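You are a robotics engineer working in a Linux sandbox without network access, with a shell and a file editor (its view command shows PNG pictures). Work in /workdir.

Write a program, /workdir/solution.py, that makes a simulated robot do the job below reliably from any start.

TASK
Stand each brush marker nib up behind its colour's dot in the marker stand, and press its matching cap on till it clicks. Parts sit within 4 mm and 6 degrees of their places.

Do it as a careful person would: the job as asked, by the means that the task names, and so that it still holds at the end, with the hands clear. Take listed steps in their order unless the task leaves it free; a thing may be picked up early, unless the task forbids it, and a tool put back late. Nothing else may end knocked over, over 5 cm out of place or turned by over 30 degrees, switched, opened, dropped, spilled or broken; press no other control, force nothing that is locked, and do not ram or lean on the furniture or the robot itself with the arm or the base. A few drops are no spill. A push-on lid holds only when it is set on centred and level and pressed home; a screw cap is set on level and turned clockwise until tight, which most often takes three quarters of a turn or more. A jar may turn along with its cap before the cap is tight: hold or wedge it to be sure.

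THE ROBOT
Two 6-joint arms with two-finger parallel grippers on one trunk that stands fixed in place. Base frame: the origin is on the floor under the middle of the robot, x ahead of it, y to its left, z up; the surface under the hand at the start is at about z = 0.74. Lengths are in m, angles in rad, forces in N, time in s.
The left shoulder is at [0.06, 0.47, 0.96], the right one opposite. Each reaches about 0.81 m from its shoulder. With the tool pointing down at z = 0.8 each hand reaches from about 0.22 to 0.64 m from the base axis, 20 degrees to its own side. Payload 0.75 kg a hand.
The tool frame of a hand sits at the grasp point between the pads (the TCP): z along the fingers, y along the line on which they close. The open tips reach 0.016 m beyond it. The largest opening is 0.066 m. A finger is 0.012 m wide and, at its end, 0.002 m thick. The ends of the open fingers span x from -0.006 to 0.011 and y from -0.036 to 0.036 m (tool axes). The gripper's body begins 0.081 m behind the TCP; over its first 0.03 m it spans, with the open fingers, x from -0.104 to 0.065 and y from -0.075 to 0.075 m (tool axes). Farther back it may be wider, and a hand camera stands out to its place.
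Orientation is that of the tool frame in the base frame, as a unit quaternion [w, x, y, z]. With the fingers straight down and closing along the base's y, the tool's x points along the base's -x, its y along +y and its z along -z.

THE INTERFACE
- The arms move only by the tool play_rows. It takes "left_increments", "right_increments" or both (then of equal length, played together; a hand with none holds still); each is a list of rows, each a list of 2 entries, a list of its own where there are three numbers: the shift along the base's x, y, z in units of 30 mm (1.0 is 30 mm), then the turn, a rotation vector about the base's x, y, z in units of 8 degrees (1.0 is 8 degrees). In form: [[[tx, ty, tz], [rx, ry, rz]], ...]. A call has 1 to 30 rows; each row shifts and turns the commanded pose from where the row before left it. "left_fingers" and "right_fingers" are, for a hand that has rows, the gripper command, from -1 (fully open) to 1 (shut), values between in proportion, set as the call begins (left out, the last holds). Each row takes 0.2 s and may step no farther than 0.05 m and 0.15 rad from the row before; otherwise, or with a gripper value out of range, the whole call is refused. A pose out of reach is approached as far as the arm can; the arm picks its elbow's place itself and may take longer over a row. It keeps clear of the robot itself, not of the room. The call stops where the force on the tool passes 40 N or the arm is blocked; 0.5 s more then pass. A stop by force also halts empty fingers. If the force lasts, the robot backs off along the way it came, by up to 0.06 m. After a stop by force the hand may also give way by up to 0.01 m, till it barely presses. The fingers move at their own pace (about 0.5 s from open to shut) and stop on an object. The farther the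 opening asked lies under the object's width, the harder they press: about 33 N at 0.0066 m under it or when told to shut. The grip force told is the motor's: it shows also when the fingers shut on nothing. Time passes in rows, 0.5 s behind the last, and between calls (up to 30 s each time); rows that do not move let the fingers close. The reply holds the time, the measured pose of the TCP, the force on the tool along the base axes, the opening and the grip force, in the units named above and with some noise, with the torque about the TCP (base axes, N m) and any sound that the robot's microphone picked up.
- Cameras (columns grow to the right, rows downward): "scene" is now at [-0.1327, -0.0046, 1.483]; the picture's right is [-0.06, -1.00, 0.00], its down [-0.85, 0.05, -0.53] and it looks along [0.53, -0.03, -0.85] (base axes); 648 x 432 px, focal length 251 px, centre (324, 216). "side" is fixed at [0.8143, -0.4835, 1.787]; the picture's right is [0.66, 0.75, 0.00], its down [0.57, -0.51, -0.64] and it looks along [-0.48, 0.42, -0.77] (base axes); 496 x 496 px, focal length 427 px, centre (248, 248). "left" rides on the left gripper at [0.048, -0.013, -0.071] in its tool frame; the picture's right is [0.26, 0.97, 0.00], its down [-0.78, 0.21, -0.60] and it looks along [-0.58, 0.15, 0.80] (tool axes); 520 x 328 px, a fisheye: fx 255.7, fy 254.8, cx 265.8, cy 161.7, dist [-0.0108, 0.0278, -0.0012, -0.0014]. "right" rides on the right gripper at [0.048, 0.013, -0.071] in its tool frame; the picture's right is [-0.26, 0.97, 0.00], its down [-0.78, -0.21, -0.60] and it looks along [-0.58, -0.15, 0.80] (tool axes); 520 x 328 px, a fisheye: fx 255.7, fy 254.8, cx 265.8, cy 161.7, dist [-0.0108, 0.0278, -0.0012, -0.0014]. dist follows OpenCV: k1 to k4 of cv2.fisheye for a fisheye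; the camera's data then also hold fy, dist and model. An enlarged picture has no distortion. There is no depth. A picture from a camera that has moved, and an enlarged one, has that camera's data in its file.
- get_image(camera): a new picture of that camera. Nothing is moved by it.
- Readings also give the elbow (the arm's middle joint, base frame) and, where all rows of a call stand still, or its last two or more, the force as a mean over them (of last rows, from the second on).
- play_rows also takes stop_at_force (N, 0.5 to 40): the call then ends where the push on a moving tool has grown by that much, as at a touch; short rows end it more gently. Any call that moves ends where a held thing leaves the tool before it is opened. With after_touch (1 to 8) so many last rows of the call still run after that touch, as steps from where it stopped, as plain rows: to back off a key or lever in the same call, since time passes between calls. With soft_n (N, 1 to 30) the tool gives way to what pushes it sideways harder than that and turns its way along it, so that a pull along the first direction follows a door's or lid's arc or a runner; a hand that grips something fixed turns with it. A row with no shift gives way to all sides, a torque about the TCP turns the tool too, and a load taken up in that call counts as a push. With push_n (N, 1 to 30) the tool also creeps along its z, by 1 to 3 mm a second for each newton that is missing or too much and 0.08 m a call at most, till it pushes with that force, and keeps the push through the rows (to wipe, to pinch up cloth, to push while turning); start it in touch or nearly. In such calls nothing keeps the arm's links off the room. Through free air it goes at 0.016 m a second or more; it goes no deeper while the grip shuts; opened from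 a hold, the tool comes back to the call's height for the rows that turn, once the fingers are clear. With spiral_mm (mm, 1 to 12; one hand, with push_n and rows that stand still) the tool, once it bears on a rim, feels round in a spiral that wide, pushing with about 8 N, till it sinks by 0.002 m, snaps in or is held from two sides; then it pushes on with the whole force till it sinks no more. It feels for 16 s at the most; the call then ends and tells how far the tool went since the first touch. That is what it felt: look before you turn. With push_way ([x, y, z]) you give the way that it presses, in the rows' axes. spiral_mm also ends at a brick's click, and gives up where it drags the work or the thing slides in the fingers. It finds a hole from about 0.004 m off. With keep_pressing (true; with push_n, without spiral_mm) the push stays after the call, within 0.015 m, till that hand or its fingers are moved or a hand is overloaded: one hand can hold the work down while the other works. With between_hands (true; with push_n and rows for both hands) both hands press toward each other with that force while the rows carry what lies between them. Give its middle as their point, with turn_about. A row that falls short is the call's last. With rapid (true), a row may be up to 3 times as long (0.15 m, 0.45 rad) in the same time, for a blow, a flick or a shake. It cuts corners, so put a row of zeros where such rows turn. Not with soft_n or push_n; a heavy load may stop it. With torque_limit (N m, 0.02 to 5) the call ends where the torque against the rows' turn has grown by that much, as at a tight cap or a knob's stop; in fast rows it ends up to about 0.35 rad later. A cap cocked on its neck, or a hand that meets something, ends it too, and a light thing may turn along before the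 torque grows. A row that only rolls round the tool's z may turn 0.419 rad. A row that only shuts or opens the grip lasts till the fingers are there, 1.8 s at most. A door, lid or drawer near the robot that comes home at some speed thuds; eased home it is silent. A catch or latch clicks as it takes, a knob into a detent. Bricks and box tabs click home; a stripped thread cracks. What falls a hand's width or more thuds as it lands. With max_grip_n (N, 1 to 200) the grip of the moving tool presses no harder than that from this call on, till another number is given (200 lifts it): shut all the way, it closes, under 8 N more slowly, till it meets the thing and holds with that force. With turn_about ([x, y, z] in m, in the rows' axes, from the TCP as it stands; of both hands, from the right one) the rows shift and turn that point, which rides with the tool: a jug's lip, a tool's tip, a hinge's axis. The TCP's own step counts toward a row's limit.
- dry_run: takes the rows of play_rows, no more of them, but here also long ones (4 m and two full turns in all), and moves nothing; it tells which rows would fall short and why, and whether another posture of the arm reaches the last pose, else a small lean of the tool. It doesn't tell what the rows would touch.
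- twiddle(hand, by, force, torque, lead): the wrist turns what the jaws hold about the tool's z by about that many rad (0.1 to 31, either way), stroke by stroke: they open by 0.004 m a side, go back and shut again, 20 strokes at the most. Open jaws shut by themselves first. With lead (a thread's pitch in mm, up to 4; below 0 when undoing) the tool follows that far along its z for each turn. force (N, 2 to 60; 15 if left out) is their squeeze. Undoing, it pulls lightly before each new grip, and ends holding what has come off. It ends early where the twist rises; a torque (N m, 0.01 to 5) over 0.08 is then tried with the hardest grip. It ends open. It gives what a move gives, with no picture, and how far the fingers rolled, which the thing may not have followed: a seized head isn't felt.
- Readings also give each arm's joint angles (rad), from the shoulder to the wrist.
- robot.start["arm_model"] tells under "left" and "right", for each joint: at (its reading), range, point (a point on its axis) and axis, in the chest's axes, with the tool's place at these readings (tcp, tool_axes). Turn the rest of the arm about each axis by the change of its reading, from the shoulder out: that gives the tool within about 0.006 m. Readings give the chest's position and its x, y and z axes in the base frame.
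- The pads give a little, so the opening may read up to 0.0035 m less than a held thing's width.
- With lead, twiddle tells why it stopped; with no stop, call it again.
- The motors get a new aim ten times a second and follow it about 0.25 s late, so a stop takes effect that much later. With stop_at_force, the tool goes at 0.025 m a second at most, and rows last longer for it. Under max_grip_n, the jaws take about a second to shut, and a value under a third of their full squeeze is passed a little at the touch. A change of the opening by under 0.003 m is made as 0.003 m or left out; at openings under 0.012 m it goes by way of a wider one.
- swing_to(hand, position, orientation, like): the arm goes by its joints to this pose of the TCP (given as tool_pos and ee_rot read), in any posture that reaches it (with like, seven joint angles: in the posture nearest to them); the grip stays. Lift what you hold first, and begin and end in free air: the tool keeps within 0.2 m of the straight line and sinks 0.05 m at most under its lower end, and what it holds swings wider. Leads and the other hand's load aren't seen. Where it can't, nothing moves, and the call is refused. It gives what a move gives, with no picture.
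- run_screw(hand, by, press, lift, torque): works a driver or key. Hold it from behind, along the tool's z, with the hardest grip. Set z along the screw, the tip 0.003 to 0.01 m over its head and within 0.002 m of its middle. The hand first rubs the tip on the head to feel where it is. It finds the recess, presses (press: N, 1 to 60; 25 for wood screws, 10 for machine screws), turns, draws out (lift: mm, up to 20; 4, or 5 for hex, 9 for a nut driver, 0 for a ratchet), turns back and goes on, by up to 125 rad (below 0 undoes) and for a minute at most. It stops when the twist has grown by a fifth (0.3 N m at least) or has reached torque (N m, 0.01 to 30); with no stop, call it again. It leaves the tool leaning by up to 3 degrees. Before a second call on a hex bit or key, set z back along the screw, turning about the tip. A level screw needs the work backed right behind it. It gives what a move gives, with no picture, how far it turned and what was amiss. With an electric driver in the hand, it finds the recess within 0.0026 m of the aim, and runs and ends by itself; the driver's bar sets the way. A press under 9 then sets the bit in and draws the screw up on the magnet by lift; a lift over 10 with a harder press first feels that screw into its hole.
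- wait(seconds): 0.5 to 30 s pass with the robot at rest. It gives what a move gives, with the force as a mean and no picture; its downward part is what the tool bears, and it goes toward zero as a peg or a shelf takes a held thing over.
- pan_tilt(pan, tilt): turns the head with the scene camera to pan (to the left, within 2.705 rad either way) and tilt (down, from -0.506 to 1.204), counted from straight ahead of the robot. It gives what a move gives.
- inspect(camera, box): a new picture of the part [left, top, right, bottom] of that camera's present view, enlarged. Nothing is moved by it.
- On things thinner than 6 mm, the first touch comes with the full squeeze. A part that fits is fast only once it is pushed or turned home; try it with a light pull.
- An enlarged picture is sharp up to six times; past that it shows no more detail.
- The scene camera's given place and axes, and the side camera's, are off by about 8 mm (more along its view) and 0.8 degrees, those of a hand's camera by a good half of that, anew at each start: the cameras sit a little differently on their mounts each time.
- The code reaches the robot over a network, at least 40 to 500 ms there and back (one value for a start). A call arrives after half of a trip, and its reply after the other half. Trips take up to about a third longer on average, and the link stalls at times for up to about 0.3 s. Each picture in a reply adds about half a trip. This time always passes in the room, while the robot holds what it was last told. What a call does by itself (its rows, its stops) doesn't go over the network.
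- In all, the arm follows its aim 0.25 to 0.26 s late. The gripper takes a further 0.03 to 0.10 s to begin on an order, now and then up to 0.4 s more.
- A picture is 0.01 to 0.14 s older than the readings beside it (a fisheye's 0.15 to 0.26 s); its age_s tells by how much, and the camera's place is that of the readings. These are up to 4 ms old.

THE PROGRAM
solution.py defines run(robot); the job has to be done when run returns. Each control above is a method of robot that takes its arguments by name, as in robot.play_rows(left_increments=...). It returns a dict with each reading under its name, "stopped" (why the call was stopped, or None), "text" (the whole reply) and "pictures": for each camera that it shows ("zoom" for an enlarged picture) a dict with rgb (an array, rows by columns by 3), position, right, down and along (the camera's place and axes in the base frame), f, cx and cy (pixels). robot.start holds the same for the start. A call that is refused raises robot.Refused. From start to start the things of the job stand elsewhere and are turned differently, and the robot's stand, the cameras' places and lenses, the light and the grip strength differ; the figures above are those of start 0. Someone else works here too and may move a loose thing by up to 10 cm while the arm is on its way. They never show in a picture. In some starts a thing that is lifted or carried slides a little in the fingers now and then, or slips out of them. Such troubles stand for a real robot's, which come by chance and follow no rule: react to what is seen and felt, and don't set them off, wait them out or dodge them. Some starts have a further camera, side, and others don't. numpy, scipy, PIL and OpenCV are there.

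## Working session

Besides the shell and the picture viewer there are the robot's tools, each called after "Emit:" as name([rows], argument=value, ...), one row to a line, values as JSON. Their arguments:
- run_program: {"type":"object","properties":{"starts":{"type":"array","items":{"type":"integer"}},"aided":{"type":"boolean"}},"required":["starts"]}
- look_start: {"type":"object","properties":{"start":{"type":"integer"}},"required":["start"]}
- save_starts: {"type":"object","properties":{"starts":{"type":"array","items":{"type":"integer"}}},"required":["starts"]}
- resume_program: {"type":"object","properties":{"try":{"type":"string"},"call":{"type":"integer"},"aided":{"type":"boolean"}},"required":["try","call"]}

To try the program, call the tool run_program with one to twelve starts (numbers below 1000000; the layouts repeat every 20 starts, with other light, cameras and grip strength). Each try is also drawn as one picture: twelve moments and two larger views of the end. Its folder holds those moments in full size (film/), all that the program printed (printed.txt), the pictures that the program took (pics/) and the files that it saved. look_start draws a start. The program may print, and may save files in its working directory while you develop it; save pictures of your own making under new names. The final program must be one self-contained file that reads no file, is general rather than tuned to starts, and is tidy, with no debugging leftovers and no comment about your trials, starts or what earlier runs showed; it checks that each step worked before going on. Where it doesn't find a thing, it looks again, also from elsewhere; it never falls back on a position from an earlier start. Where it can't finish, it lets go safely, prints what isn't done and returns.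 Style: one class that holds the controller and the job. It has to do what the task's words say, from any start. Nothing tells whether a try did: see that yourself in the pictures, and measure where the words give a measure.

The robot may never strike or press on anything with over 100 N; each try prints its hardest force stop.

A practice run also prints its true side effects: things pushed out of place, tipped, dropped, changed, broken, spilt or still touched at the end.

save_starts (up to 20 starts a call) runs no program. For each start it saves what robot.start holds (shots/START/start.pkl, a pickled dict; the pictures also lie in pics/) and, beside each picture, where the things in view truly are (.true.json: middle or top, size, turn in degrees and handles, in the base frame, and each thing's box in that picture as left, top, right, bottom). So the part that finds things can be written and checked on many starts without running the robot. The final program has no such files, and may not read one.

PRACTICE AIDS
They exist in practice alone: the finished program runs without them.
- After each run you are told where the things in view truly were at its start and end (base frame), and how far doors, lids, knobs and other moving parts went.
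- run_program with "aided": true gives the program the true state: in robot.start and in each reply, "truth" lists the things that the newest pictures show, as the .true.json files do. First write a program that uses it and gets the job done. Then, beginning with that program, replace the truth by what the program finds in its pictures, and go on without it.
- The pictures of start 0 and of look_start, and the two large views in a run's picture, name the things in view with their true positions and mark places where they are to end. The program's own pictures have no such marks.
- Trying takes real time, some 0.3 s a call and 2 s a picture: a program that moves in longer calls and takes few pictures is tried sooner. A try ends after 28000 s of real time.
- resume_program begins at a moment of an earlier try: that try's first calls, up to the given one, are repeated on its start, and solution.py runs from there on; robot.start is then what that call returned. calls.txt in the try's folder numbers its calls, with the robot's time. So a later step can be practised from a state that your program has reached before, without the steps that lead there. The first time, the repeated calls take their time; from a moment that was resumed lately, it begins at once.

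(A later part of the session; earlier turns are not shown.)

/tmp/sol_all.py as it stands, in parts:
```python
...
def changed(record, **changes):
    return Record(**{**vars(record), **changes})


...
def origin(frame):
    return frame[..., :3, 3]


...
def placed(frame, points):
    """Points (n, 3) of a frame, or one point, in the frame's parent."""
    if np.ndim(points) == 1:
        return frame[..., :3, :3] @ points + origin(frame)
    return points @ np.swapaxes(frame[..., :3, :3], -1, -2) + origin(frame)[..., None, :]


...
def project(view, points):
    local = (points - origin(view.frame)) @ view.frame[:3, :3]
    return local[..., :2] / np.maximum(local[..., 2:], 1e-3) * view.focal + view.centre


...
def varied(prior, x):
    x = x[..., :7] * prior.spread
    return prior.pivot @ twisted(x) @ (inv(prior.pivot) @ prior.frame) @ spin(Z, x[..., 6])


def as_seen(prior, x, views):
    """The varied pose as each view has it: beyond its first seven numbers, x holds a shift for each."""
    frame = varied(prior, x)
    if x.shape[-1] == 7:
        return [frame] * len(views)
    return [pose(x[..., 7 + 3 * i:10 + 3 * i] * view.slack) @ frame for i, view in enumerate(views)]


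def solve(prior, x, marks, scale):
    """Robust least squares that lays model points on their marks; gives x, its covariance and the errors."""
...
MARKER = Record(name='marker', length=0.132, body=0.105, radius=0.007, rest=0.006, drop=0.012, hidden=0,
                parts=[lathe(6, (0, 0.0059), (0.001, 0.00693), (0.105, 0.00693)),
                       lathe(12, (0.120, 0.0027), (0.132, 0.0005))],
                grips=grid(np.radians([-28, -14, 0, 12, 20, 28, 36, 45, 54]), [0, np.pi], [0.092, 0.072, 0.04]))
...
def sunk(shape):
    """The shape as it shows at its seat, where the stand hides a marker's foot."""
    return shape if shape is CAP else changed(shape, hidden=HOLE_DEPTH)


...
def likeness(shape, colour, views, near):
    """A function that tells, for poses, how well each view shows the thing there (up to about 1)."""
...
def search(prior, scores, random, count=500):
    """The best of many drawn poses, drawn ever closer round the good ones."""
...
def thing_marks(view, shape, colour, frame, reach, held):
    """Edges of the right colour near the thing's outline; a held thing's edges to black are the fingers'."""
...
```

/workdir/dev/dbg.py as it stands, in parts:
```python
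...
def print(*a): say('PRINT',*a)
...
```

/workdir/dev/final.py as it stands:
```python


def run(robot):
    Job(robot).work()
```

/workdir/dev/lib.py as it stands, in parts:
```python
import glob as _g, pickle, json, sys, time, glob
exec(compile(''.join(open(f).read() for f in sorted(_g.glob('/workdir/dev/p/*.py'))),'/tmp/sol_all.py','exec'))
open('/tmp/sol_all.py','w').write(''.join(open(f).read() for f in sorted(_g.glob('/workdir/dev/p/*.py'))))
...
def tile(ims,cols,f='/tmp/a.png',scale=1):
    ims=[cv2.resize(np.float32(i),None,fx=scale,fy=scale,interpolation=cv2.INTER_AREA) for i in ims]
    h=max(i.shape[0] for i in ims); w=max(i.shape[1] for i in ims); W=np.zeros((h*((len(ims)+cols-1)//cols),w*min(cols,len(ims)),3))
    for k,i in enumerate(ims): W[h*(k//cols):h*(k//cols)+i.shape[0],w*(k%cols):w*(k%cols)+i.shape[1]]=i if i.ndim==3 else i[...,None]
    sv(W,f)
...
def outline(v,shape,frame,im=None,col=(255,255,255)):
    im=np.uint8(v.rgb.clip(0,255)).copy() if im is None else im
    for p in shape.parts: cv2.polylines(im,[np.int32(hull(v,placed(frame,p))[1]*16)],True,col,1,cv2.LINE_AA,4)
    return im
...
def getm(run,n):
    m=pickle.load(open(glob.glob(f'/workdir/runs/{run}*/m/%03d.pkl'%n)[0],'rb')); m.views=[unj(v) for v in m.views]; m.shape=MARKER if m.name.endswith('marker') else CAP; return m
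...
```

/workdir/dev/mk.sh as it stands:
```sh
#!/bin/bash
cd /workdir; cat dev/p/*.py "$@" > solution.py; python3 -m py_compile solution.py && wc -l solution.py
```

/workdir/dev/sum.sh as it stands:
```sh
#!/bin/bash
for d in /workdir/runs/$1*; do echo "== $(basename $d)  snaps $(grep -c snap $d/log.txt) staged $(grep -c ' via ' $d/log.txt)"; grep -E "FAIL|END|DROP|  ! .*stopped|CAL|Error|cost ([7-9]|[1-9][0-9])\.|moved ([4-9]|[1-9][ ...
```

Emit:
run_program(starts=[100,109,111,72,73,74,75,76,77,78,79], aided=true)

```text
start 100: the program ran to its end; ended at 1240 s after 787 calls; force stops 0; side effects: none; picture: runs/026_start100/film.png
truly, at the start (base frame, m): marker stand middle [0.467, -0.017, 0.77], turned -89.0 degrees; yellow brush marker middle [0.542, 0.256, 0.754], turned 112.0 degrees; orange brush marker middle [0.502, -0.296, 0.754], turned 69.0 degrees; red brush marker middle [0.434, 0.253, 0.754], turned 113.0 degrees; pink brush marker middle [0.39, -0.298, 0.754], turned 71.0 degrees; purple brush marker middle [0.562, -0.286, 0.754], turned 66.0 degrees; blue brush marker middle [0.384, 0.26, 0.754], turned 117.0 degrees; teal brush marker middle [0.45, -0.289, 0.754], turned 67.0 degrees; green brush marker middle [0.492, 0.262, 0.754], turned 115.0 degrees; yellow marker cap middle [0.322, -0.249, 0.756], turned -71.0 degrees; orange marker cap middle [0.318, 0.169, 0.765], turned 91.0 degrees; red marker cap middle [0.33, -0.366, 0.765], turned 91.0 degrees; pink marker cap middle [0.315, 0.273, 0.765], turned 91.0 degrees; purple marker cap middle [0.314, 0.325, 0.765], turned 91.0 degrees; blue marker cap middle [0.329, -0.314, 0.765], turned 91.0 degrees; teal marker cap middle [0.317, 0.221, 0.765], turned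 91.0 degrees
truly, at the end (base frame, m): marker stand middle [0.467, -0.017, 0.77], turned -89.0 degrees; yellow brush marker middle [0.477, 0.109, 0.826], turned -90.0 degrees; orange brush marker middle [0.477, 0.074, 0.826], turned -108.0 degrees; red brush marker middle [0.478, 0.036, 0.826], turned 7.0 degrees; pink brush marker middle [0.479, 0.001, 0.826], turned -99.0 degrees; purple brush marker middle [0.48, -0.035, 0.826], turned -98.0 degrees; blue brush marker middle [0.48, -0.07, 0.826], turned -8.0 degrees; teal brush marker middle [0.482, -0.107, 0.826], turned -91.0 degrees; green brush marker middle [0.483, -0.143, 0.826], turned 89.0 degrees; yellow marker cap middle [0.477, 0.109, 0.883], turned 179.0 degrees; orange marker cap middle [0.477, 0.074, 0.883], turned -51.0 degrees; red marker cap middle [0.478, 0.036, 0.883], turned 47.0 degrees; pink marker cap middle [0.479, 0.001, 0.883], turned -76.0 degrees; purple marker cap middle [0.48, -0.035, 0.883], turned -47.0 degrees; blue marker cap middle [0.48, -0.07, 0.883], turned -71.0 degrees; teal marker cap middle [0.482, -0.107, 0.883], turned 16.0 degrees

start 109: the program ran to its end; ended at 966 s after 800 calls; force stops 0; side effects: none; picture: runs/026_start109/film.png
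truly, at the start (base frame, m): marker stand middle [0.464, -0.068, 0.77], turned 9.0 degrees; yellow brush marker middle [0.551, 0.181, 0.754], turned 109.0 degrees; orange brush marker middle [0.491, -0.368, 0.754], turned 69.0 degrees; red brush marker middle [0.442, 0.183, 0.754], turned 110.0 degrees; pink brush marker middle [0.379, -0.367, 0.754], turned 71.0 degrees; purple brush marker middle [0.551, -0.361, 0.754], turned 66.0 degrees; blue brush marker middle [0.393, 0.191, 0.754], turned 114.0 degrees; teal brush marker middle [0.439, -0.36, 0.754], turned 67.0 degrees; green brush marker middle [0.501, 0.19, 0.754], turned 113.0 degrees; yellow marker cap middle [0.318, -0.329, 0.765], turned 89.0 degrees; orange marker cap middle [0.31, 0.101, 0.756], turned -14.0 degrees; red marker cap middle [0.309, -0.448, 0.756], turned 28.0 degrees; pink marker cap middle [0.325, 0.207, 0.765], turned 89.0 degrees; purple marker cap middle [0.319, 0.243, 0.756], turned 146.0 degrees; blue marker cap middle [0.324, -0.365, 0.756], turned 49.0 degrees; teal marker cap middle [0.314, 0.174, 0.756], turned 70.0 degrees
truly, at the end (base frame, m): marker stand middle [0.464, -0.068, 0.77], turned 9.0 degrees; yellow brush marker middle [0.338, -0.076, 0.826], turned -101.0 degrees; orange brush marker middle [0.374, -0.07, 0.826], turned -66.0 degrees; red brush marker middle [0.409, -0.064, 0.826], turned -93.0 degrees; pink brush marker middle [0.445, -0.059, 0.826], turned -102.0 degrees; purple brush marker middle [0.481, -0.054, 0.826], turned -74.0 degrees; blue brush marker middle [0.516, -0.047, 0.826], turned -80.0 degrees; teal brush marker middle [0.552, -0.042, 0.826], turned -89.0 degrees; green brush marker middle [0.587, -0.036, 0.826], turned -76.0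 degrees; yellow marker cap middle [0.338, -0.076, 0.883], turned -17.0 degrees; orange marker cap middle [0.374, -0.07, 0.883], turned 111.0 degrees; red marker cap middle [0.409, -0.064, 0.883], turned -52.0 degrees; pink marker cap middle [0.445, -0.059, 0.883], turned -77.0 degrees; purple marker cap middle [0.481, -0.054, 0.883], turned 83.0 degrees; blue marker cap middle [0.516, -0.047, 0.883], turned -54.0 degrees; teal marker cap middle [0.552, -0.042, 0.883], turned 82.0 degrees

start 111: the program ran to its end; ended at 1400 s after 971 calls; force stops 0; side effects: none; picture: runs/026_start111/film.png
truly, at the start (base frame, m): marker stand middle [0.564, -0.059, 0.77], turned -91.0 degrees; yellow brush marker middle [0.65, 0.211, 0.754], turned 110.0 degrees; orange brush marker middle [0.589, -0.338, 0.754], turned 67.0 degrees; red brush marker middle [0.541, 0.212, 0.754], turned 111.0 degrees; pink brush marker middle [0.477, -0.337, 0.754], turned 69.0 degrees; purple brush marker middle [0.649, -0.331, 0.754], turned 63.0 degrees; blue brush marker middle [0.492, 0.221, 0.754], turned 115.0 degrees; teal brush marker middle [0.537, -0.33, 0.754], turned 64.0 degrees; green brush marker middle [0.599, 0.219, 0.754], turned 113.0 degrees; yellow marker cap middle [0.416, -0.299, 0.765], turned 89.0 degrees; orange marker cap middle [0.441, 0.121, 0.756], turned -144.0 degrees; red marker cap middle [0.414, -0.403, 0.765], turned 89.0 degrees; pink marker cap middle [0.435, 0.246, 0.756], turned 6.0 degrees; purple marker cap middle [0.424, 0.289, 0.765], turned 89.0 degrees; blue marker cap middle [0.415, -0.351, 0.765], turned 89.0 degrees; teal marker cap middle [0.423, 0.185, 0.765], turned 89.0 degrees
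truly, at the end (base frame, m): marker stand middle [0.564, -0.059, 0.77], turned -91.0 degrees; yellow brush marker middle [0.579, 0.067, 0.826], turned 18.0 degrees; orange brush marker middle [0.578, 0.031, 0.826], turned -120.0 degrees; red brush marker middle [0.577, -0.005, 0.826], turned -12.0 degrees; pink brush marker middle [0.576, -0.042, 0.826], turned -112.0 degrees; purple brush marker middle [0.577, -0.077, 0.826], turned -160.0 degrees; blue brush marker middle [0.576, -0.114, 0.826], turned 76.0 degrees; teal brush marker middle [0.576, -0.149, 0.826], turned -108.0 degrees; green brush marker middle [0.574, -0.186, 0.826], turned 75.0 degrees; yellow marker cap middle [0.579, 0.067, 0.883], turned 174.0 degrees; orange marker cap middle [0.578, 0.031, 0.883], turned 157.0 degrees; red marker cap middle [0.577, -0.005, 0.883], turned 6.0 degrees; pink marker cap middle [0.576, -0.042, 0.883], turned -168.0 degrees; purple marker cap middle [0.577, -0.077, 0.883], turned 46.0 degrees; blue marker cap middle [0.576, -0.114, 0.883], turned -119.0 degrees; teal marker cap middle [0.576, -0.149, 0.883], turned 51.0 degrees

start 72: the program ran to its end; ended at 980 s after 781 calls; force stops 0; side effects: none; picture: runs/026_start72/film.png
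truly, at the start (base frame, m): marker stand middle [0.417, -0.055, 0.77], turned 7.0 degrees; yellow brush marker middle [0.495, 0.182, 0.754], turned 114.0 degrees; orange brush marker middle [0.447, -0.369, 0.754], turned 68.0 degrees; red brush marker middle [0.386, 0.181, 0.754], turned 115.0 degrees; pink brush marker middle [0.335, -0.37, 0.754], turned 70.0 degrees; purple brush marker middle [0.506, -0.36, 0.754], turned 65.0 degrees; blue brush marker middle [0.337, 0.189, 0.754], turned 119.0 degrees; teal brush marker middle [0.395, -0.361, 0.754], turned 66.0 degrees; green brush marker middle [0.445, 0.189, 0.754], turned 118.0 degrees; yellow marker cap middle [0.273, -0.333, 0.765], turned 90.0 degrees; orange marker cap middle [0.269, 0.099, 0.765], turned 90.0 degrees; red marker cap middle [0.274, -0.437, 0.765], turned 90.0 degrees; pink marker cap middle [0.287, 0.185, 0.756], turned -21.0 degrees; purple marker cap middle [0.268, 0.255, 0.765], turned 90.0 degrees; blue marker cap middle [0.273, -0.385, 0.765], turned 90.0 degrees; teal marker cap middle [0.269, 0.151, 0.765], turned 90.0 degrees
truly, at the end (base frame, m): marker stand middle [0.417, -0.055, 0.77], turned 7.0 degrees; yellow brush marker middle [0.291, -0.059, 0.826], turned -110.0 degrees; orange brush marker middle [0.327, -0.054, 0.826], turned -90.0 degrees; red brush marker middle [0.362, -0.05, 0.826], turned -98.0 degrees; pink brush marker middle [0.399, -0.045, 0.826], turned -75.0 degrees; purple brush marker middle [0.434, -0.041, 0.826], turned -76.0 degrees; blue brush marker middle [0.47, -0.036, 0.826], turned -90.0 degrees; teal brush marker middle [0.505, -0.032, 0.826], turned -86.0 degrees; green brush marker middle [0.542, -0.026, 0.826], turned -79.0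 degrees; yellow marker cap middle [0.291, -0.059, 0.883], turned -167.0 degrees; orange marker cap middle [0.327, -0.054, 0.883], turned -162.0 degrees; red marker cap middle [0.362, -0.05, 0.883], turned 99.0 degrees; pink marker cap middle [0.399, -0.045, 0.883], turned 60.0 degrees; purple marker cap middle [0.434, -0.041, 0.883], turned 149.0 degrees; blue marker cap middle [0.47, -0.036, 0.883], turned -103.0 degrees; teal marker cap middle [0.505, -0.032, 0.883], turned 114.0 degrees

start 73: the program ran to its end; ended at 1240 s after 909 calls; force stops 0; side effects: none; picture: runs/026_start73/film.png
truly, at the start (base frame, m): marker stand middle [0.466, -0.023, 0.77], turned -60.0 degrees; yellow brush marker middle [0.55, 0.227, 0.754], turned 109.0 degrees; orange brush marker middle [0.501, -0.323, 0.754], turned 72.0 degrees; red brush marker middle [0.441, 0.226, 0.754], turned 110.0 degrees; pink brush marker middle [0.388, -0.324, 0.754], turned 73.0 degrees; purple brush marker middle [0.56, -0.315, 0.754], turned 68.0 degrees; blue brush marker middle [0.392, 0.234, 0.754], turned 114.0 degrees; teal brush marker middle [0.449, -0.316, 0.754], turned 69.0 degrees; green brush marker middle [0.5, 0.235, 0.754], turned 113.0 degrees; yellow marker cap middle [0.321, -0.27, 0.756], turned 45.0 degrees; orange marker cap middle [0.328, 0.169, 0.756], turned 102.0 degrees; red marker cap middle [0.327, -0.391, 0.765], turned 90.0 degrees; pink marker cap middle [0.323, 0.249, 0.765], turned 90.0 degrees; purple marker cap middle [0.323, 0.301, 0.765], turned 90.0 degrees; blue marker cap middle [0.327, -0.339, 0.765], turned 90.0 degrees; teal marker cap middle [0.314, 0.203, 0.756], turned 95.0 degrees
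truly, at the end (base frame, m): marker stand middle [0.466, -0.023, 0.77], turned -60.0 degrees; yellow brush marker middle [0.414, 0.092, 0.826], turned -106.0 degrees; orange brush marker middle [0.431, 0.06, 0.826], turned -94.0 degrees; red brush marker middle [0.45, 0.029, 0.826], turned 22.0 degrees; pink brush marker middle [0.467, -0.001, 0.826], turned -90.0 degrees; purple brush marker middle [0.485, -0.032, 0.826], turned -95.0 degrees; blue brush marker middle [0.504, -0.065, 0.826], turned 85.0 degrees; teal brush marker middle [0.521, -0.095, 0.826], turned -98.0 degrees; green brush marker middle [0.54, -0.127, 0.826], turned 88.0 degrees; yellow marker cap middle [0.414, 0.092, 0.883], turned -134.0 degrees; orange marker cap middle [0.431, 0.06, 0.883], turned -132.0 degrees; red marker cap middle [0.45, 0.029, 0.883], turned 63.0 degrees; pink marker cap middle [0.467, -0.001, 0.883], turned -37.0 degrees; purple marker cap middle [0.485, -0.032, 0.883], turned 7.0 degrees; blue marker cap middle [0.504, -0.065, 0.883], turned -73.0 degrees; teal marker cap middle [0.521, -0.095, 0.883], turned 170.0 degrees

start 74: the program ran to its end; ended at 1282 s after 774 calls; force stops 0; side effects: none; picture: runs/026_start74/film.png
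truly, at the start (base frame, m): marker stand middle [0.451, -0.036, 0.77], turned -180.0 degrees; yellow brush marker middle [0.537, 0.184, 0.754], turned 109.0 degrees; orange brush marker middle [0.489, -0.366, 0.754], turned 74.0 degrees; red brush marker middle [0.428, 0.183, 0.754], turned 110.0 degrees; pink brush marker middle [0.376, -0.367, 0.754], turned 76.0 degrees; purple brush marker middle [0.548, -0.358, 0.754], turned 71.0 degrees; blue brush marker middle [0.379, 0.191, 0.754], turned 115.0 degrees; teal brush marker middle [0.437, -0.359, 0.754], turned 72.0 degrees; green brush marker middle [0.486, 0.192, 0.754], turned 113.0 degrees; yellow marker cap middle [0.315, -0.331, 0.765], turned 90.0 degrees; orange marker cap middle [0.311, 0.101, 0.765], turned 90.0 degrees; red marker cap middle [0.315, -0.435, 0.765], turned 90.0 degrees; pink marker cap middle [0.31, 0.205, 0.765], turned 90.0 degrees; purple marker cap middle [0.31, 0.257, 0.765], turned 90.0 degrees; blue marker cap middle [0.322, -0.366, 0.756], turned 44.0 degrees; teal marker cap middle [0.311, 0.153, 0.765], turned 90.0 degrees
truly, at the end (base frame, m): marker stand middle [0.451, -0.036, 0.77], turned -180.0 degrees; yellow brush marker middle [0.578, -0.047, 0.826], turned -73.0 degrees; orange brush marker middle [0.541, -0.048, 0.826], turned -165.0 degrees; red brush marker middle [0.504, -0.047, 0.826], turned -30.0 degrees; pink brush marker middle [0.469, -0.048, 0.826], turned -174.0 degrees; purple brush marker middle [0.433, -0.047, 0.826], turned -177.0 degrees; blue brush marker middle [0.398, -0.048, 0.826], turned -22.0 degrees; teal brush marker middle [0.361, -0.047, 0.826], turned 179.0 degrees; green brush marker middle [0.325, -0.049, 0.826], turned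 -37.0 degrees; yellow marker cap middle [0.578, -0.047, 0.883], turned -22.0 degrees; orange marker cap middle [0.54, -0.048, 0.883], turned 49.0 degrees; red marker cap middle [0.504, -0.047, 0.883], turned -93.0 degrees; pink marker cap middle [0.469, -0.048, 0.883], turned -105.0 degrees; purple marker cap middle [0.433, -0.047, 0.883], turned -163.0 degrees; blue marker cap middle [0.398, -0.048, 0.883], turned -59.0 degrees; teal marker cap middle [0.361, -0.047, 0.883], turned -138.0 degrees

start 75: the program ran to its end; ended at 1422 s after 952 calls; force stops 0; side effects: none; picture: runs/026_start75/film.png
truly, at the start (base frame, m): marker stand middle [0.566, 0.031, 0.77], turned -91.0 degrees; yellow brush marker middle [0.654, 0.3, 0.754], turned 109.0 degrees; orange brush marker middle [0.588, -0.249, 0.754], turned 66.0 degrees; red brush marker middle [0.545, 0.302, 0.754], turned 110.0 degrees; pink brush marker middle [0.475, -0.246, 0.754], turned 68.0 degrees; purple brush marker middle [0.647, -0.243, 0.754], turned 63.0 degrees; blue brush marker middle [0.496, 0.312, 0.754], turned 114.0 degrees; teal brush marker middle [0.536, -0.24, 0.754], turned 64.0 degrees; green brush marker middle [0.604, 0.309, 0.754], turned 113.0 degrees; yellow marker cap middle [0.418, -0.218, 0.756], turned 121.0 degrees; orange marker cap middle [0.425, 0.224, 0.765], turned 89.0 degrees; red marker cap middle [0.412, -0.312, 0.765], turned 89.0 degrees; pink marker cap middle [0.441, 0.331, 0.756], turned -113.0 degrees; purple marker cap middle [0.429, 0.38, 0.765], turned 89.0 degrees; blue marker cap middle [0.413, -0.26, 0.765], turned 89.0 degrees; teal marker cap middle [0.443, 0.266, 0.756], turned -173.0 degrees
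truly, at the end (base frame, m): marker stand middle [0.566, 0.031, 0.77], turned -91.0 degrees; yellow brush marker middle [0.581, 0.156, 0.826], turned -5.0 degrees; orange brush marker middle [0.58, 0.121, 0.826], turned -173.0 degrees; red brush marker middle [0.58, 0.084, 0.826], turned 7.0 degrees; pink brush marker middle [0.578, 0.048, 0.826], turned -121.0 degrees; purple brush marker middle [0.577, 0.012, 0.826], turned -122.0 degrees; blue brush marker middle [0.576, -0.023, 0.826], turned -10.0 degrees; teal brush marker middle [0.576, -0.06, 0.826], turned -114.0 degrees; green brush marker middle [0.575, -0.095, 0.826], turned 68.0 degrees; yellow marker cap middle [0.581, 0.156, 0.883], turned -168.0 degrees; orange marker cap middle [0.58, 0.121, 0.883], turned -70.0 degrees; red marker cap middle [0.58, 0.084, 0.883], turned 167.0 degrees; pink marker cap middle [0.578, 0.048, 0.883], turned -156.0 degrees; purple marker cap middle [0.577, 0.012, 0.883], turned 24.0 degrees; blue marker cap middle [0.576, -0.023, 0.883], turned -18.0 degrees; teal marker cap middle [0.576, -0.06, 0.883], turned -177.0 degrees

start 76: the program ran to its end; ended at 1454 s after 889 calls; force stops 0; side effects: none; picture: runs/026_start76/film.png
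truly, at the start (base frame, m): marker stand middle [0.453, 0.076, 0.77], turned 29.0 degrees; yellow brush marker middle [0.541, 0.313, 0.754], turned 104.0 degrees; orange brush marker middle [0.502, -0.238, 0.754], turned 79.0 degrees; red brush marker middle [0.432, 0.31, 0.754], turned 105.0 degrees; pink brush marker middle [0.39, -0.241, 0.754], turned 81.0 degrees; purple brush marker middle [0.561, -0.229, 0.754], turned 75.0 degrees; blue brush marker middle [0.382, 0.317, 0.754], turned 110.0 degrees; teal brush marker middle [0.45, -0.232, 0.754], turned 76.0 degrees; green brush marker middle [0.49, 0.32, 0.754], turned 108.0 degrees; yellow marker cap middle [0.338, -0.215, 0.756], turned 7.0 degrees; orange marker cap middle [0.316, 0.226, 0.765], turned 91.0 degrees; red marker cap middle [0.33, -0.31, 0.765], turned 91.0 degrees; pink marker cap middle [0.314, 0.33, 0.765], turned 91.0 degrees; purple marker cap middle [0.312, 0.382, 0.765], turned 91.0 degrees; blue marker cap middle [0.321, -0.27, 0.756], turned -31.0 degrees; teal marker cap middle [0.312, 0.295, 0.756], turned -132.0 degrees
truly, at the end (base frame, m): marker stand middle [0.453, 0.076, 0.77], turned 29.0 degrees; yellow brush marker middle [0.337, 0.025, 0.826], turned -109.0 degrees; orange brush marker middle [0.369, 0.043, 0.826], turned -65.0 degrees; red brush marker middle [0.4, 0.06, 0.826], turned -116.0 degrees; pink brush marker middle [0.432, 0.078, 0.826], turned -73.0 degrees; purple brush marker middle [0.464, 0.095, 0.826], turned 72.0 degrees; blue brush marker middle [0.494, 0.112, 0.826], turned -85.0 degrees; teal brush marker middle [0.527, 0.129, 0.826], turned 87.0 degrees; green brush marker middle [0.558, 0.148, 0.826], turned -77.0 degrees; yellow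 marker cap middle [0.337, 0.025, 0.883], turned -115.0 degrees; orange marker cap middle [0.369, 0.043, 0.883], turned 169.0 degrees; red marker cap middle [0.4, 0.06, 0.883], turned -144.0 degrees; pink marker cap middle [0.432, 0.078, 0.883], turned -161.0 degrees; purple marker cap middle [0.464, 0.095, 0.883], turned 139.0 degrees; blue marker cap middle [0.494, 0.112, 0.883], turned 97.0 degrees; teal marker cap middle [0.527, 0.129, 0.883], turned 103.0 degrees

start 77: the program ran to its end; ended at 1331 s after 857 calls; force stops 0; side effects: none; picture: runs/026_start77/film.png
truly, at the start (base frame, m): marker stand middle [0.514, 0.0, 0.77], turned -92.0 degrees; yellow brush marker middle [0.603, 0.269, 0.754], turned 109.0 degrees; orange brush marker middle [0.535, -0.28, 0.754], turned 66.0 degrees; red brush marker middle [0.494, 0.272, 0.754], turned 110.0 degrees; pink brush marker middle [0.423, -0.277, 0.754], turned 68.0 degrees; purple brush marker middle [0.595, -0.273, 0.754], turned 63.0 degrees; blue brush marker middle [0.445, 0.281, 0.754], turned 114.0 degrees; teal brush marker middle [0.484, -0.27, 0.754], turned 64.0 degrees; green brush marker middle [0.553, 0.278, 0.754], turned 112.0 degrees; yellow marker cap middle [0.366, -0.22, 0.756], turned 29.0 degrees; orange marker cap middle [0.374, 0.194, 0.765], turned 88.0 degrees; red marker cap middle [0.377, -0.328, 0.756], turned -77.0 degrees; pink marker cap middle [0.377, 0.298, 0.765], turned 88.0 degrees; purple marker cap middle [0.378, 0.35, 0.765], turned 88.0 degrees; blue marker cap middle [0.361, -0.29, 0.765], turned 88.0 degrees; teal marker cap middle [0.396, 0.263, 0.756], turned -50.0 degrees
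truly, at the end (base frame, m): marker stand middle [0.514, 0.0, 0.77], turned -92.0 degrees; yellow brush marker middle [0.53, 0.126, 0.826], turned -108.0 degrees; orange brush marker middle [0.528, 0.09, 0.826], turned -114.0 degrees; red brush marker middle [0.528, 0.054, 0.826], turned 6.0 degrees; pink brush marker middle [0.527, 0.018, 0.826], turned -111.0 degrees; purple brush marker middle [0.525, -0.018, 0.826], turned -152.0 degrees; blue brush marker middle [0.525, -0.054, 0.826], turned -13.0 degrees; teal brush marker middle [0.523, -0.091, 0.826], turned -103.0 degrees; green brush marker middle [0.524, -0.126, 0.826], turned 84.0 degrees; yellow marker cap middle [0.53, 0.126, 0.883], turned 73.0 degrees; orange marker cap middle [0.528, 0.09, 0.883], turned -21.0 degrees; red marker cap middle [0.528, 0.054, 0.883], turned 150.0 degrees; pink marker cap middle [0.527, 0.018, 0.883], turned -7.0 degrees; purple marker cap middle [0.525, -0.018, 0.883], turned -157.0 degrees; blue marker cap middle [0.525, -0.054, 0.883], turned -128.0 degrees; teal marker cap middle [0.523, -0.091, 0.883], turned 148.0 degrees

start 78: the program ran to its end; ended at 1635 s after 885 calls; force stops 0; side effects: none; picture: runs/026_start78/film.png
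truly, at the start (base frame, m): marker stand middle [0.507, -0.014, 0.77], turned -89.0 degrees; yellow brush marker middle [0.585, 0.258, 0.754], turned 111.0 degrees; orange brush marker middle [0.539, -0.293, 0.754], turned 68.0 degrees; red brush marker middle [0.476, 0.256, 0.754], turned 112.0 degrees; pink brush marker middle [0.427, -0.295, 0.754], turned 70.0 degrees; purple brush marker middle [0.598, -0.284, 0.754], turned 65.0 degrees; blue brush marker middle [0.427, 0.264, 0.754], turned 116.0 degrees; teal brush marker middle [0.487, -0.286, 0.754], turned 66.0 degrees; green brush marker middle [0.534, 0.265, 0.754], turned 115.0 degrees; yellow marker cap middle [0.365, -0.258, 0.765], turned 91.0 degrees; orange marker cap middle [0.359, 0.174, 0.765], turned 91.0 degrees; red marker cap middle [0.379, -0.381, 0.756], turned -42.0 degrees; pink marker cap middle [0.341, 0.257, 0.756], turned -112.0 degrees; purple marker cap middle [0.357, 0.33, 0.765], turned 91.0 degrees; blue marker cap middle [0.365, -0.31, 0.765], turned 91.0 degrees; teal marker cap middle [0.359, 0.226, 0.765], turned 91.0 degrees
truly, at the end (base frame, m): marker stand middle [0.507, -0.015, 0.77], turned -89.0 degrees; yellow brush marker middle [0.516, 0.112, 0.826], turned -84.0 degrees; orange brush marker middle [0.517, 0.075, 0.826], turned -111.0 degrees; red brush marker middle [0.518, 0.039, 0.826], turned 5.0 degrees; pink brush marker middle [0.519, 0.004, 0.826], turned -103.0 degrees; purple brush marker middle [0.519, -0.033, 0.826], turned -167.0 degrees; blue brush marker middle [0.52, -0.068, 0.826], turned -13.0 degrees; teal brush marker middle [0.521, -0.104, 0.826], turned -99.0 degrees; green brush marker middle [0.521, -0.14, 0.826], turned 85.0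 degrees; yellow marker cap middle [0.516, 0.112, 0.883], turned -145.0 degrees; orange marker cap middle [0.517, 0.075, 0.883], turned -31.0 degrees; red marker cap middle [0.518, 0.039, 0.883], turned 166.0 degrees; pink marker cap middle [0.519, 0.004, 0.883], turned 153.0 degrees; purple marker cap middle [0.519, -0.033, 0.883], turned -147.0 degrees; blue marker cap middle [0.52, -0.068, 0.883], turned -88.0 degrees; teal marker cap middle [0.521, -0.104, 0.883], turned 179.0 degrees

start 79: the program ran to its end; ended at 1272 s after 869 calls; force stops 0; side effects: none; picture: runs/026_start79/film.png
truly, at the start (base frame, m): marker stand middle [0.568, 0.0, 0.77], turned -90.0 degrees; yellow brush marker middle [0.65, 0.271, 0.754], turned 111.0 degrees; orange brush marker middle [0.597, -0.279, 0.754], turned 68.0 degrees; red brush marker middle [0.541, 0.271, 0.754], turned 111.0 degrees; pink brush marker middle [0.485, -0.279, 0.754], turned 69.0 degrees; purple brush marker middle [0.656, -0.271, 0.754], turned 64.0 degrees; blue brush marker middle [0.491, 0.279, 0.754], turned 116.0 degrees; teal brush marker middle [0.545, -0.271, 0.754], turned 65.0 degrees; green brush marker middle [0.599, 0.279, 0.754], turned 114.0 degrees; yellow marker cap middle [0.423, -0.242, 0.765], turned 90.0 degrees; orange marker cap middle [0.423, 0.19, 0.765], turned 90.0 degrees; red marker cap middle [0.423, -0.346, 0.765], turned 90.0 degrees; pink marker cap middle [0.441, 0.285, 0.756], turned 170.0 degrees; purple marker cap middle [0.423, 0.346, 0.765], turned 90.0 degrees; blue marker cap middle [0.423, -0.294, 0.765], turned 90.0 degrees; teal marker cap middle [0.44, 0.23, 0.756], turned -161.0 degrees
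truly, at the end (base frame, m): marker stand middle [0.568, 0.0, 0.77], turned -90.0 degrees; yellow brush marker middle [0.581, 0.126, 0.826], turned -119.0 degrees; orange brush marker middle [0.581, 0.09, 0.826], turned -129.0 degrees; red brush marker middle [0.58, 0.055, 0.826], turned -1.0 degrees; pink brush marker middle [0.58, 0.017, 0.826], turned -119.0 degrees; purple brush marker middle [0.58, -0.019, 0.826], turned -117.0 degrees; blue brush marker middle [0.581, -0.054, 0.826], turned -21.0 degrees; teal brush marker middle [0.58, -0.09, 0.826], turned -121.0 degrees; green brush marker middle [0.581, -0.126, 0.826], turned 72.0 degrees; yellow marker cap middle [0.581, 0.126, 0.883], turned -149.0 degrees; orange marker cap middle [0.581, 0.09, 0.883], turned -155.0 degrees; red marker cap middle [0.58, 0.055, 0.883], turned 2.0 degrees; pink marker cap middle [0.58, 0.017, 0.883], turned -143.0 degrees; purple marker cap middle [0.58, -0.019, 0.883], turned -168.0 degrees; blue marker cap middle [0.581, -0.054, 0.883], turned -150.0 degrees; teal marker cap middle [0.58, -0.09, 0.883], turned -147.0 degrees
```

```bash
cd /workdir && dev/mk.sh dev/final.py && dev/sum.sh 026; for s in 100 109; do grep -E "check_hold purple marker" runs/026_start$s/log.txt | cut -c1-220; done; echo; grep -h "check_hold" runs/02[136]_*/log.txt | wc -l; grep -E "check_hold.*turn ([3-9]|[1-9][0-9])\." runs/02[136]_*/log.txt | cut -c6-230
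```

```text
1617 solution.py
== 026_start100  snaps 8 staged 1
136/61 CAL 1.38 stand [472.7 -13.7 792.5] yaw -89
1238/787 END [] real 1210 cpu 40
== 026_start109  snaps 8 staged 0
122/63 CAL 1.09 stand [459.7 -67.  793. ] yaw 9
539/422 FAIL purple marker it has missed its seat [advance, stand_marker, check_engaged]
966/800 END [] real 994 cpu 41
== 026_start111  snaps 8 staged 6
125/63 CAL 1.18 stand [566.5 -66.  791.6] yaw -92
1397/971 END [] real 1358 cpu 63
== 026_start72  snaps 8 staged 0
124/65 CAL 1.22 stand [418.9 -50.2 792.8] yaw 9
980/781 END [] real 990 cpu 40
== 026_start73  snaps 8 staged 3
122/62 CAL 1.56 stand [467.6 -17.1 792.6] yaw -59
1240/909 END [] real 1203 cpu 57
== 026_start74  snaps 8 staged 0
140/62 CAL 1.0 stand [456.  -33.8 793.2] yaw -179
1280/774 END [] real 1238 cpu 40
== 026_start75  snaps 8 staged 5
133/64 CAL 1.19 stand [565.3  33.1 793.4] yaw -91
1421/952 END [] real 1320 cpu 55
== 026_start76  snaps 8 staged 3
153/64 CAL 1.19 stand [448.7  75.7 792. ] yaw 29
416/237 FAIL yellow cap it is no longer where it was [advance, examine]
1451/889 END [] real 1348 cpu 57
== 026_start77  snaps 8 staged 2
137/64 CAL 1.08 stand [520.5  -1.  792.1] yaw -91
457/273 FAIL yellow cap it is no longer where it was [advance, examine]
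1329/857 END [] real 1283 cpu 48
== 026_start78  snaps 8 staged 3
163/66 CAL 1.01 stand [505.6 -16.9 792.2] yaw -90
1630/885 END [] real 1460 cpu 60
== 026_start79  snaps 8 staged 3
137/65 CAL 1.04 stand [571.1  -1.7 791.7] yaw -90
1270/869 END [] real 1217 cpu 52
693/427  m88 check_hold purple marker d [-0.2  1.7 -0.5] turn 0.4 tilt 0.4 like [59 55 19] sh [74 52 31] err [-0.1  1.   1.2] 0
693/427  m89 check_hold purple marker d [-0.1  1.6 -0.5] turn 0.4 tilt 0.4 like [59 55 18] sh [74 54 29] err [0.  1.  1.2] 0
700/435  m90 check_hold purple marker d [0.1 0.6 0.9] turn 0.2 tilt 0.2 like [62 54 16] sh [72 50 29] err [-0.5  0.7  0.2] 0
700/435  m91 check_hold purple marker d [0.  0.6 1. ] turn 0.2 tilt 0.2 like [62 54 16] sh [71 50 27] err [-0.5  0.7  0.3] 0
708/442  m92 check_hold purple marker d [ 0.5  0.1 -1.4] turn 0.2 tilt 0.3 like [46 39 28] sh [52 31 29] err [-0.5  1.3 -0.6] 0
708/442  m93 check_hold purple marker d [ 0.4 -0.  -1.9] turn 0.1 tilt 0.2 like [49 39 28] sh [50 33 29] err [-0.7  1.3 -1.1] 0
532/410  m88 check_hold purple marker d [1.1 0.7 0.1] turn 0.1 tilt 0.1 like [33 80 39] sh [46 66 37] err [-1.   0.9 -0.4] 0
532/410  m89 check_hold purple marker d [ 1.3  0.4 -0. ] turn 0.1 tilt 0.1 like [33 80 37] sh [46 66 22] err [-0.9  0.6 -0.5] 0
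534/415  m90 check_hold purple marker d [-1.  -0.4 -0.1] turn 0.2 tilt 0.2 like [29 80 38] sh [34 66 35] err [-1.   0.7  0.1] 0
534/415  m91 check_hold purple marker d [-0.8 -1.6 -0. ] turn 1.0 tilt 1.0 like [28 80 38] sh [31 65 34] err [-1.   0.5  0.1] 0
539/422  m92 check_hold purple marker d [-4.  16.2  1.7] turn 4.1 tilt 4.2 like [-11  82  29] sh [ 3 41 33] err [-3.7 11.9  1.2] 0
539/422  m93 check_hold purple marker d [-4.2 18.8  1.7] turn 5.6 tilt 5.8 like [-9 83 30] sh [ 2 40 32] err [-3.8 12.8  1. ] 0
583/456  m99 check_hold purple marker d [-0.1  0.5  0.1] turn 0.3 tilt 0.7 like [31 80 41] sh [44 67 37] err [-0.3  1.3  0.7] 0
583/456  m100 check_hold purple marker d [-0.2  0.5  0.1] turn 0.4 tilt 0.7 like [31 80 41] sh [43 67 37] err [-0.3  1.3  0.7] 0
586/462  m101 check_hold purple marker d [ 0.7 -2.4 -0.1] turn 1.4 tilt 1.4 like [27 81 34] sh [30 64 31] err [-0.7  0.1  0.9] 1
586/462  m102 check_hold purple marker d [ 0.5 -2.4 -0.1] turn 1.3 tilt 1.4 like [27 81 36] sh [30 64 35] err [-0.7  0.1  0.9] 1
591/469  m103 check_hold purple marker d [-5.2 15.7  1.4] turn 3.6 tilt 3.7 like [-13  79  28] sh [ 3 44 38] err [-3.3 11.6  2.2] 1
591/469  m104 check_hold purple marker d [-1.4 -1.7 -0.7] turn 1.1 tilt 1.1 like [29 74 29] sh [26 42 35] err [-0.3 -0.6  0.3] 1

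2110
021_start27/log.txt:1043/716  m161 check_hold blue cap d [-2.   0.5  0.4] turn 5.6 tilt 5.7 like [37 86 61] sh [45 55 39] err [0.2 0.1 0.7] 0
021_start27/log.txt:1043/716  m162 check_hold blue cap d [-2.2  0.9  0.5] turn 5.7 tilt 5.7 like [37 86 62] sh [44 48 39] err [-0.1  0.3  0.7] 0
021_start27/log.txt:1165/804  m183 check_hold green cap d [-3.3  1.1 -0. ] turn 5.2 tilt 4.9 like [37 79 66] sh [42 62 27]
023_start44/log.txt:1215/677  m155 check_hold blue cap d [-1.5 -0.5 -0.4] turn 3.8 tilt 4.0 like [45 92 72] sh [38 65 44] err [0.6 0.5 0.5] 0
023_start44/log.txt:1215/677  m156 check_hold blue cap d [-1.7 -0.5 -0.3] turn 4.0 tilt 4.3 like [45 92 73] sh [40 67 53] err [0.5 0.5 0.5] 0
023_start46/log.txt:626/374  m83 check_hold pink cap d [0.1 0.7 0.2] turn 3.7 tilt 3.8 like [56 61 82] sh [37 44 62] err [-0.4  0.5 -0.3] 2
023_start47/log.txt:538/335  m69 check_hold red cap d [-0.7 -0.3  0.2] turn 3.8 tilt 3.5 like [55 89 92] sh [50 63 75] err [0.7 1.  0. ] 0
023_start47/log.txt:538/335  m70 check_hold red cap d [-0.6 -0.2  0.1] turn 3.8 tilt 3.5 like [55 90 92] sh [50 62 70] err [ 0.9  1.  -0. ] 0
023_start47/log.txt:548/345  m72 check_hold red cap d [-0.4  0.9  0.7] turn 3.5 tilt 3.4 like [44 89 79] sh [52 48 56] err [ 0.9  0.1 -0.1] 4
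023_start48/log.txt:272/174  m28 check_hold red marker d [-0.3 -3.8 -1.3] turn 6.1 tilt 6.0 like [10 68 81] sh [ 4 43 55] err [ 0.7  3.7 -2.9] 0
023_start48/log.txt:272/174  m29 check_hold red marker d [0.8 9.4 0.5] turn 4.6 tilt 4.6 like [ 8 67 70] sh [ 4 40 55] err [ 0.8  4.7 -1. ] 0
023_start48/log.txt:490/335  m69 check_hold red cap d [ 0.1 -1.2 -1.5] turn 3.4 tilt 3.6 like [61 93 57] sh [33 17 59] err [ 0.2  0.4 -0.8] 3
023_start48/log.txt:490/335  m70 check_hold red cap d [ 0.1 -1.3 -1.6] turn 3.6 tilt 3.8 like [61 93 57] sh [36 17 62] err [ 0.2  0.5 -0.8] 3
023_start48/log.txt:640/456  m108 check_hold purple marker d [-1.6  6.9 -0.7] turn 3.1 tilt 3.0 like [ 1 85 15] sh [ 9 39 17] err [-0.6  3.  -1.5] 0
023_start49/log.txt:970/661  m156 check_hold teal cap d [-1.3 -1.6 -0.6] turn 6.6 tilt 6.6 like [56 75 74] sh [30 67 57] err [-0.1 -1.2  0.2] 1
023_start49/log.txt:970/661  m157 check_hold teal cap d [-1.1 -1.  -0.3] turn 10.2 tilt 10.2 like [55 73 73] sh [40 55 59] err [-0.2 -1.7  0.4] 1
023_start49/log.txt:977/669  m158 check_hold teal cap d [0.5 0.4 0.2] turn 4.9 tilt 4.9 like [57 71 73] sh [59 70 63] err [-0.7 -0.6 -0.5] 6
023_start49/log.txt:977/669  m159 check_hold teal cap d [0.5 0.3 0.2] turn 6.0 tilt 6.0 like [58 71 72] sh [62 68 58] err [-0.5 -0.4 -0.5] 6
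023_start51/log.txt:674/459  m103 check_hold pink cap d [-0.1 -1.1  0.4] turn 3.4 tilt 3.1 like [26 82 68] sh [15 59 67] err [-0.  -0.7  0.5] 3
023_start51/log.txt:674/459  m104 check_hold pink cap d [ 0.4 -0.5  0.5] turn 3.3 tilt 3.1 like [25 82 68] sh [16 59 65] err [ 0.4 -0.2  0.5] 3
026_start109/log.txt:284/213  m39 check_hold pink marker d [-1.   6.4 -0. ] turn 4.2 tilt 4.3 like [37 83 41] sh [11 51 32] err [-0.8  0.8 -0.9] 0
026_start109/log.txt:539/422  m92 check_hold purple marker d [-4.  16.2  1.7] turn 4.1 tilt 4.2 like [-11  82  29] sh [ 3 41 33] err [-3.7 11.9  1.2] 0
026_start109/log.txt:539/422  m93 check_hold purple marker d [-4.2 18.8  1.7] turn 5.6 tilt 5.8 like [-9 83 30] sh [ 2 40 32] err [-3.8 12.8  1. ] 0
026_start109/log.txt:591/469  m103 check_hold purple marker d [-5.2 15.7  1.4] turn 3.6 tilt 3.7 like [-13  79  28] sh [ 3 44 38] err [-3.3 11.6  2.2] 1
026_start109/log.txt:810/654  m154 check_hold blue cap d [-0.8  0.6 -0.4] turn 3.2 tilt 3.2 like [70 93 57] sh [47 82 44] err [-0.8  1.2 -0.2] 1
026_start109/log.txt:920/744  m176 check_hold green cap d [-1.2 -1.9 -1.9] turn 4.0 tilt 4.0 like [14 40 69] sh [13 31 48]
026_start109/log.txt:923/750  m178 check_hold green cap d [ 1.7  0.5 -0. ] turn 4.4 tilt 4.4 like [13 42 63] sh [10 37 43]
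026_start111/log.txt:1096/753  m167 check_hold purple cap d [-1.   0.6 -0. ] turn 3.0 tilt 3.3 like [53 84  9] sh [50 48 39] err [-0.3 -0.2  0.7] 0
026_start111/log.txt:1154/795  m177 check_hold blue cap d [1.  0.8 0.7] turn 3.3 tilt 3.5 like [54 88 60] sh [52 55 46] err [-0.3  0.1  0.3] 0
026_start111/log.txt:1292/879  m198 check_hold teal cap d [-2.8  0.5 -0.2] turn 4.2 tilt 4.6 like [51 89 43] sh [44 48 20] err [-1.6  0.7 -0.2] 2
026_start111/log.txt:1292/879  m199 check_hold teal cap d [-2.8  0.7 -0.1] turn 4.1 tilt 4.4 like [51 89 45] sh [42 44 24] err [-1.6  0.7 -0.1] 2
026_start73/log.txt:456/317  m63 check_hold orange cap d [-3.7 -1.6  0.7] turn 3.8 tilt 3.7 like [56 50 46] sh [47 40 41] err [-1.  -0.1 -0.1] 4
026_start73/log.txt:456/317  m64 check_hold orange cap d [-5.2 -2.4  0.9] turn 7.2 tilt 7.2 like [53 48 45] sh [47 49 48] err [-1.6 -0.5 -0. ] 4
026_start78/log.txt:1337/714  m159 check_hold blue cap d [-1.4  0.6  0.7] turn 3.8 tilt 3.5 like [39 89 74] sh [50 48 39] err [-0.3  1.1  0.6] 1
026_start78/log.txt:1337/714  m160 check_hold blue cap d [-1.3  0.4  0.9] turn 4.2 tilt 3.9 like [40 89 74] sh [52 46 39] err [-0.   1.1  0.8] 1
026_start78/log.txt:1564/833  m189 check_hold green cap d [-2.5  0.7 -0.9] turn 3.1 tilt 2.7 like [48 85 79] sh [50 56 25]
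026_start79/log.txt:1158/769  m174 check_hold teal cap d [-1.3  0.3  0.3] turn 3.1 tilt 3.3 like [48 81 33] sh [42 51 29] err [-0.3 -0.4  0.6] 0
```

```bash
cd /workdir && cat > /tmp/t2.py <<'E'
import sys; sys.path.insert(0,'/workdir/dev')
from lib import *
ims=[]
for run,n in (('026_start109',92),('023_start48',28),('023_start48',108)):
    m=getm(run,n); shape=sunk(MARKER); prior=m.priors[0]; views=m.views
    for seed in range(6):
        rng=np.random.default_rng(seed)
        scores=likeness(shape,m.colour,views,origin(prior.frame)); x=np.r_[search(prior,scores,rng),np.zeros(9)]
        out=[(origin(varied(prior,x))-origin(prior.frame))*1e3]
        for reach in (.003,.002,.001):
            fr=as_seen(prior,x,views); marks=[thing_marks(v,shape,m.colour,f,reach,True) for v,f in zip(views,fr)]
            if seed==0 and reach==.003:
                for v,f,k in zip(views,fr,marks):
                    px=project(v,placed(f,np.concatenate(shape.parts))).clip(0,np.array(v.labels.shape[::-1])); c=(px.min(0)+px.max(0))/2; r=(px.max(0)-px.min(0)).max()*.55+10; s=200/r
                    A=np.array([[s,0,200-s*c[0]],[0,s,200-s*c[1]]]); w=changed(v,focal=v.focal*s,centre=(v.centre-c)*s+200)
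                    im=outline(w,shape,f,np.uint8((cv2.warpAffine(v.rgb,A,(400,400))*1.4).clip(0,255)))
                    for p in k.pixels: cv2.circle(im,tuple(np.int32((p-c)*s+200)),2,(0,255,0),-1)
                    ims.append(im)
            x,_,e=solve(prior,x,marks,1500*reach); out.append((origin(varied(prior,x))-origin(prior.frame))*1e3)
        print(run,n,*[o.round(1) for o in out],x.round(1))
tile(ims,3)
E
python3 /tmp/t2.py
```

```text
026_start109 92 [-1.7  6.3 -2.3] [-5.9 21.7  1.3] [-4.1 17.   1.5] [-3.9 15.6  1.9] [-0.4 -3.4  0.8 -2.1  0.2  0.  -0.2 -0.3  0.4 -0.3  0.4  0.3 -0.2 -0.5 -0.4  2.3]
026_start109 92 [-1.7  6.6 -2.2] [-3.9 16.6  1.1] [-3.5 18.8  1.6] [-2.3 12.8  1.4] [-0.8 -3.2  0.6 -1.2  0.3  0.  -0.9  0.   0.5 -0.  -0.7 -0.1  0.2  2.1  0.4  0. ]
026_start109 92 [-1.9  6.4 -2.3] [-5.9 20.8  1.6] [-3.8 16.   1.7] [-4.2 16.6  1.8] [-0.4 -3.4  0.7 -2.5  0.2  0.  -0.2 -0.4  0.4 -0.4  0.5  0.4 -0.2 -0.4 -0.7  2.4]
026_start109 92 [-1.6  6.  -2.2] [-6.  22.2  1.8] [-4.1 17.4  1.6] [-3.9 16.2  2. ] [-0.5 -3.4  0.8 -2.3  0.2  0.  -0.3 -0.1  0.4 -0.2  0.3  0.3 -0.4 -0.5 -0.6  2.4]
026_start109 92 [-1.8  6.5 -2.1] [-5.9 20.8  1.2] [-4.3 17.4  1.3] [-3.9 16.   1.9] [-0.5 -3.4  0.8 -2.3  0.2  0.  -0.3 -0.1  0.4 -0.2  0.3  0.3 -0.4 -0.5 -0.5  2.2]
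026_start109 92 [-1.9  6.6 -2.3] [-6.1 21.8  1.3] [-4.1 17.2  1.6] [-4.  16.4  2. ] [-0.5 -3.4  0.8 -2.4  0.2  0.  -0.3 -0.1  0.4 -0.2  0.3  0.4 -0.4 -0.5 -0.6  2.4]
023_start48 28 [ 1.1  9.3 -3.9] [-0.5 -2.4 -1.9] [-0.1 -2.9 -1.5] [-0.2 -2.8 -1.2] [-0.9  2.1 -0.8 -3.1 -0.9  0.   0.2 -0.1  1.6 -0.3 -0.4 -1.  -0.7  0.2 -0.3  0.7]
023_start48 28 [ 1.   9.2 -3.6] [-0.4 -0.6 -1.9] [-0.4 -3.2 -1.8] [-0.3 -3.6 -1.6] [-1.   2.3 -1.1 -3.7 -1.1  0.   0.1 -0.6  1.6 -0.7 -0.1 -0.9 -0.6  0.4 -0.2  1. ]
023_start48 28 [ 0.9  9.5 -3.9] [-0.5 -0.3 -1.9] [-0.3 -3.1 -1.8] [-0.2 -3.1 -1.4] [-1.   2.1 -1.  -3.3 -1.   0.   0.2 -0.4  1.6 -0.6 -0.2 -0.9 -0.4  0.4 -0.3  0.7]
023_start48 28 [ 0.7  9.6 -3.9] [-0.4  0.3 -1.9] [-0.4 -3.7 -1.8] [-0.2 -3.3 -1.5] [-1.   2.3 -1.  -3.5 -1.   0.   0.1 -0.3  1.6 -0.5 -0.2 -1.  -0.7  0.3 -0.2  0.9]
023_start48 28 [ 0.7  7.8 -3.8] [-0.4 -0.5 -2. ] [-0.4 -3.4 -1.8] [-0.3 -3.8 -1.3] [-1.   2.2 -1.  -3.6 -1.   0.   0.2 -0.4  1.7 -0.5 -0.2 -1.1 -0.5  0.4 -0.2  0.8]
023_start48 28 [ 0.4 12.1 -3.8] [ 0.   8.6 -1.9] [-0.7  2.8 -2.1] [ 0.2  2.3 -1. ] [-0.8  1.4 -0.5 -0.7 -0.5  0.  -0.3 -0.2  1.9 -0.4 -0.2 -1.5 -0.5  0.2 -0.2  0.8]
023_start48 108 [  2.6 -26.1   1.6] [-5.1 15.9 -0.5] [-2.1  4.  -0.8] [-0.9  4.1 -0.6] [ 0.1 -0.5 -0.1 -0.1 -0.3  0.   0.4  0.3 -0.4  0.3 -0.4  0.3 -0.7  0.3  0.5  1.2]
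023_start48 108 [  3.1 -28.1   2.1] [-5.3 16.6  0. ] [-2.5  6.6 -0.6] [-1.   3.5 -1. ] [-0.2 -0.3 -0.1 -0.1 -0.6  0.  -0.   0.1  0.2 -0.  -0.6  0.1 -0.2  1.8 -0.6  0.7]
023_start48 108 [  2.6 -24.8   1.6] [-5.4 18.1  0.7] [-2.6  7.1 -0.7] [-1.4  5.2 -1.1] [-0.2 -0.4 -0.1 -0.2 -0.7  0.  -0.  -0.1  0.1 -0.2 -0.5  0.   0.2  2.1 -0.1 -0. ]
023_start48 108 [  3.1 -27.4   2.1] [-4.7 14.8 -0.6] [-1.8  4.7 -0.8] [-0.8  3.8 -0.7] [ 0.  -0.4 -0.1 -0.1 -0.3  0.   0.4  0.3 -0.4  0.3 -0.4  0.2 -0.4  0.3  1.   0.1]
023_start48 108 [  2.8 -29.6   2.6] [-5.3 18.7  0.7] [-3.5  9.8 -0.5] [-2.4  8.6 -0.5] [-0.1 -0.7 -0.1 -0.3 -1.   0.  -0.3 -0.5 -0.4 -0.5 -0.2  0.1  0.2  2.2  1.   0.8]
023_start48 108 [  3.1 -28.    2.3] [-5.3 16.8 -0.8] [-3.2 11.9 -0.3] [-3.2 15.4  0.4] [ 0.1 -1.2 -0.  -0.6 -1.   0.   0.5 -0.5 -0.  -0.5 -0.4  0.   0.5  2.4  0.7 -0.1]
```

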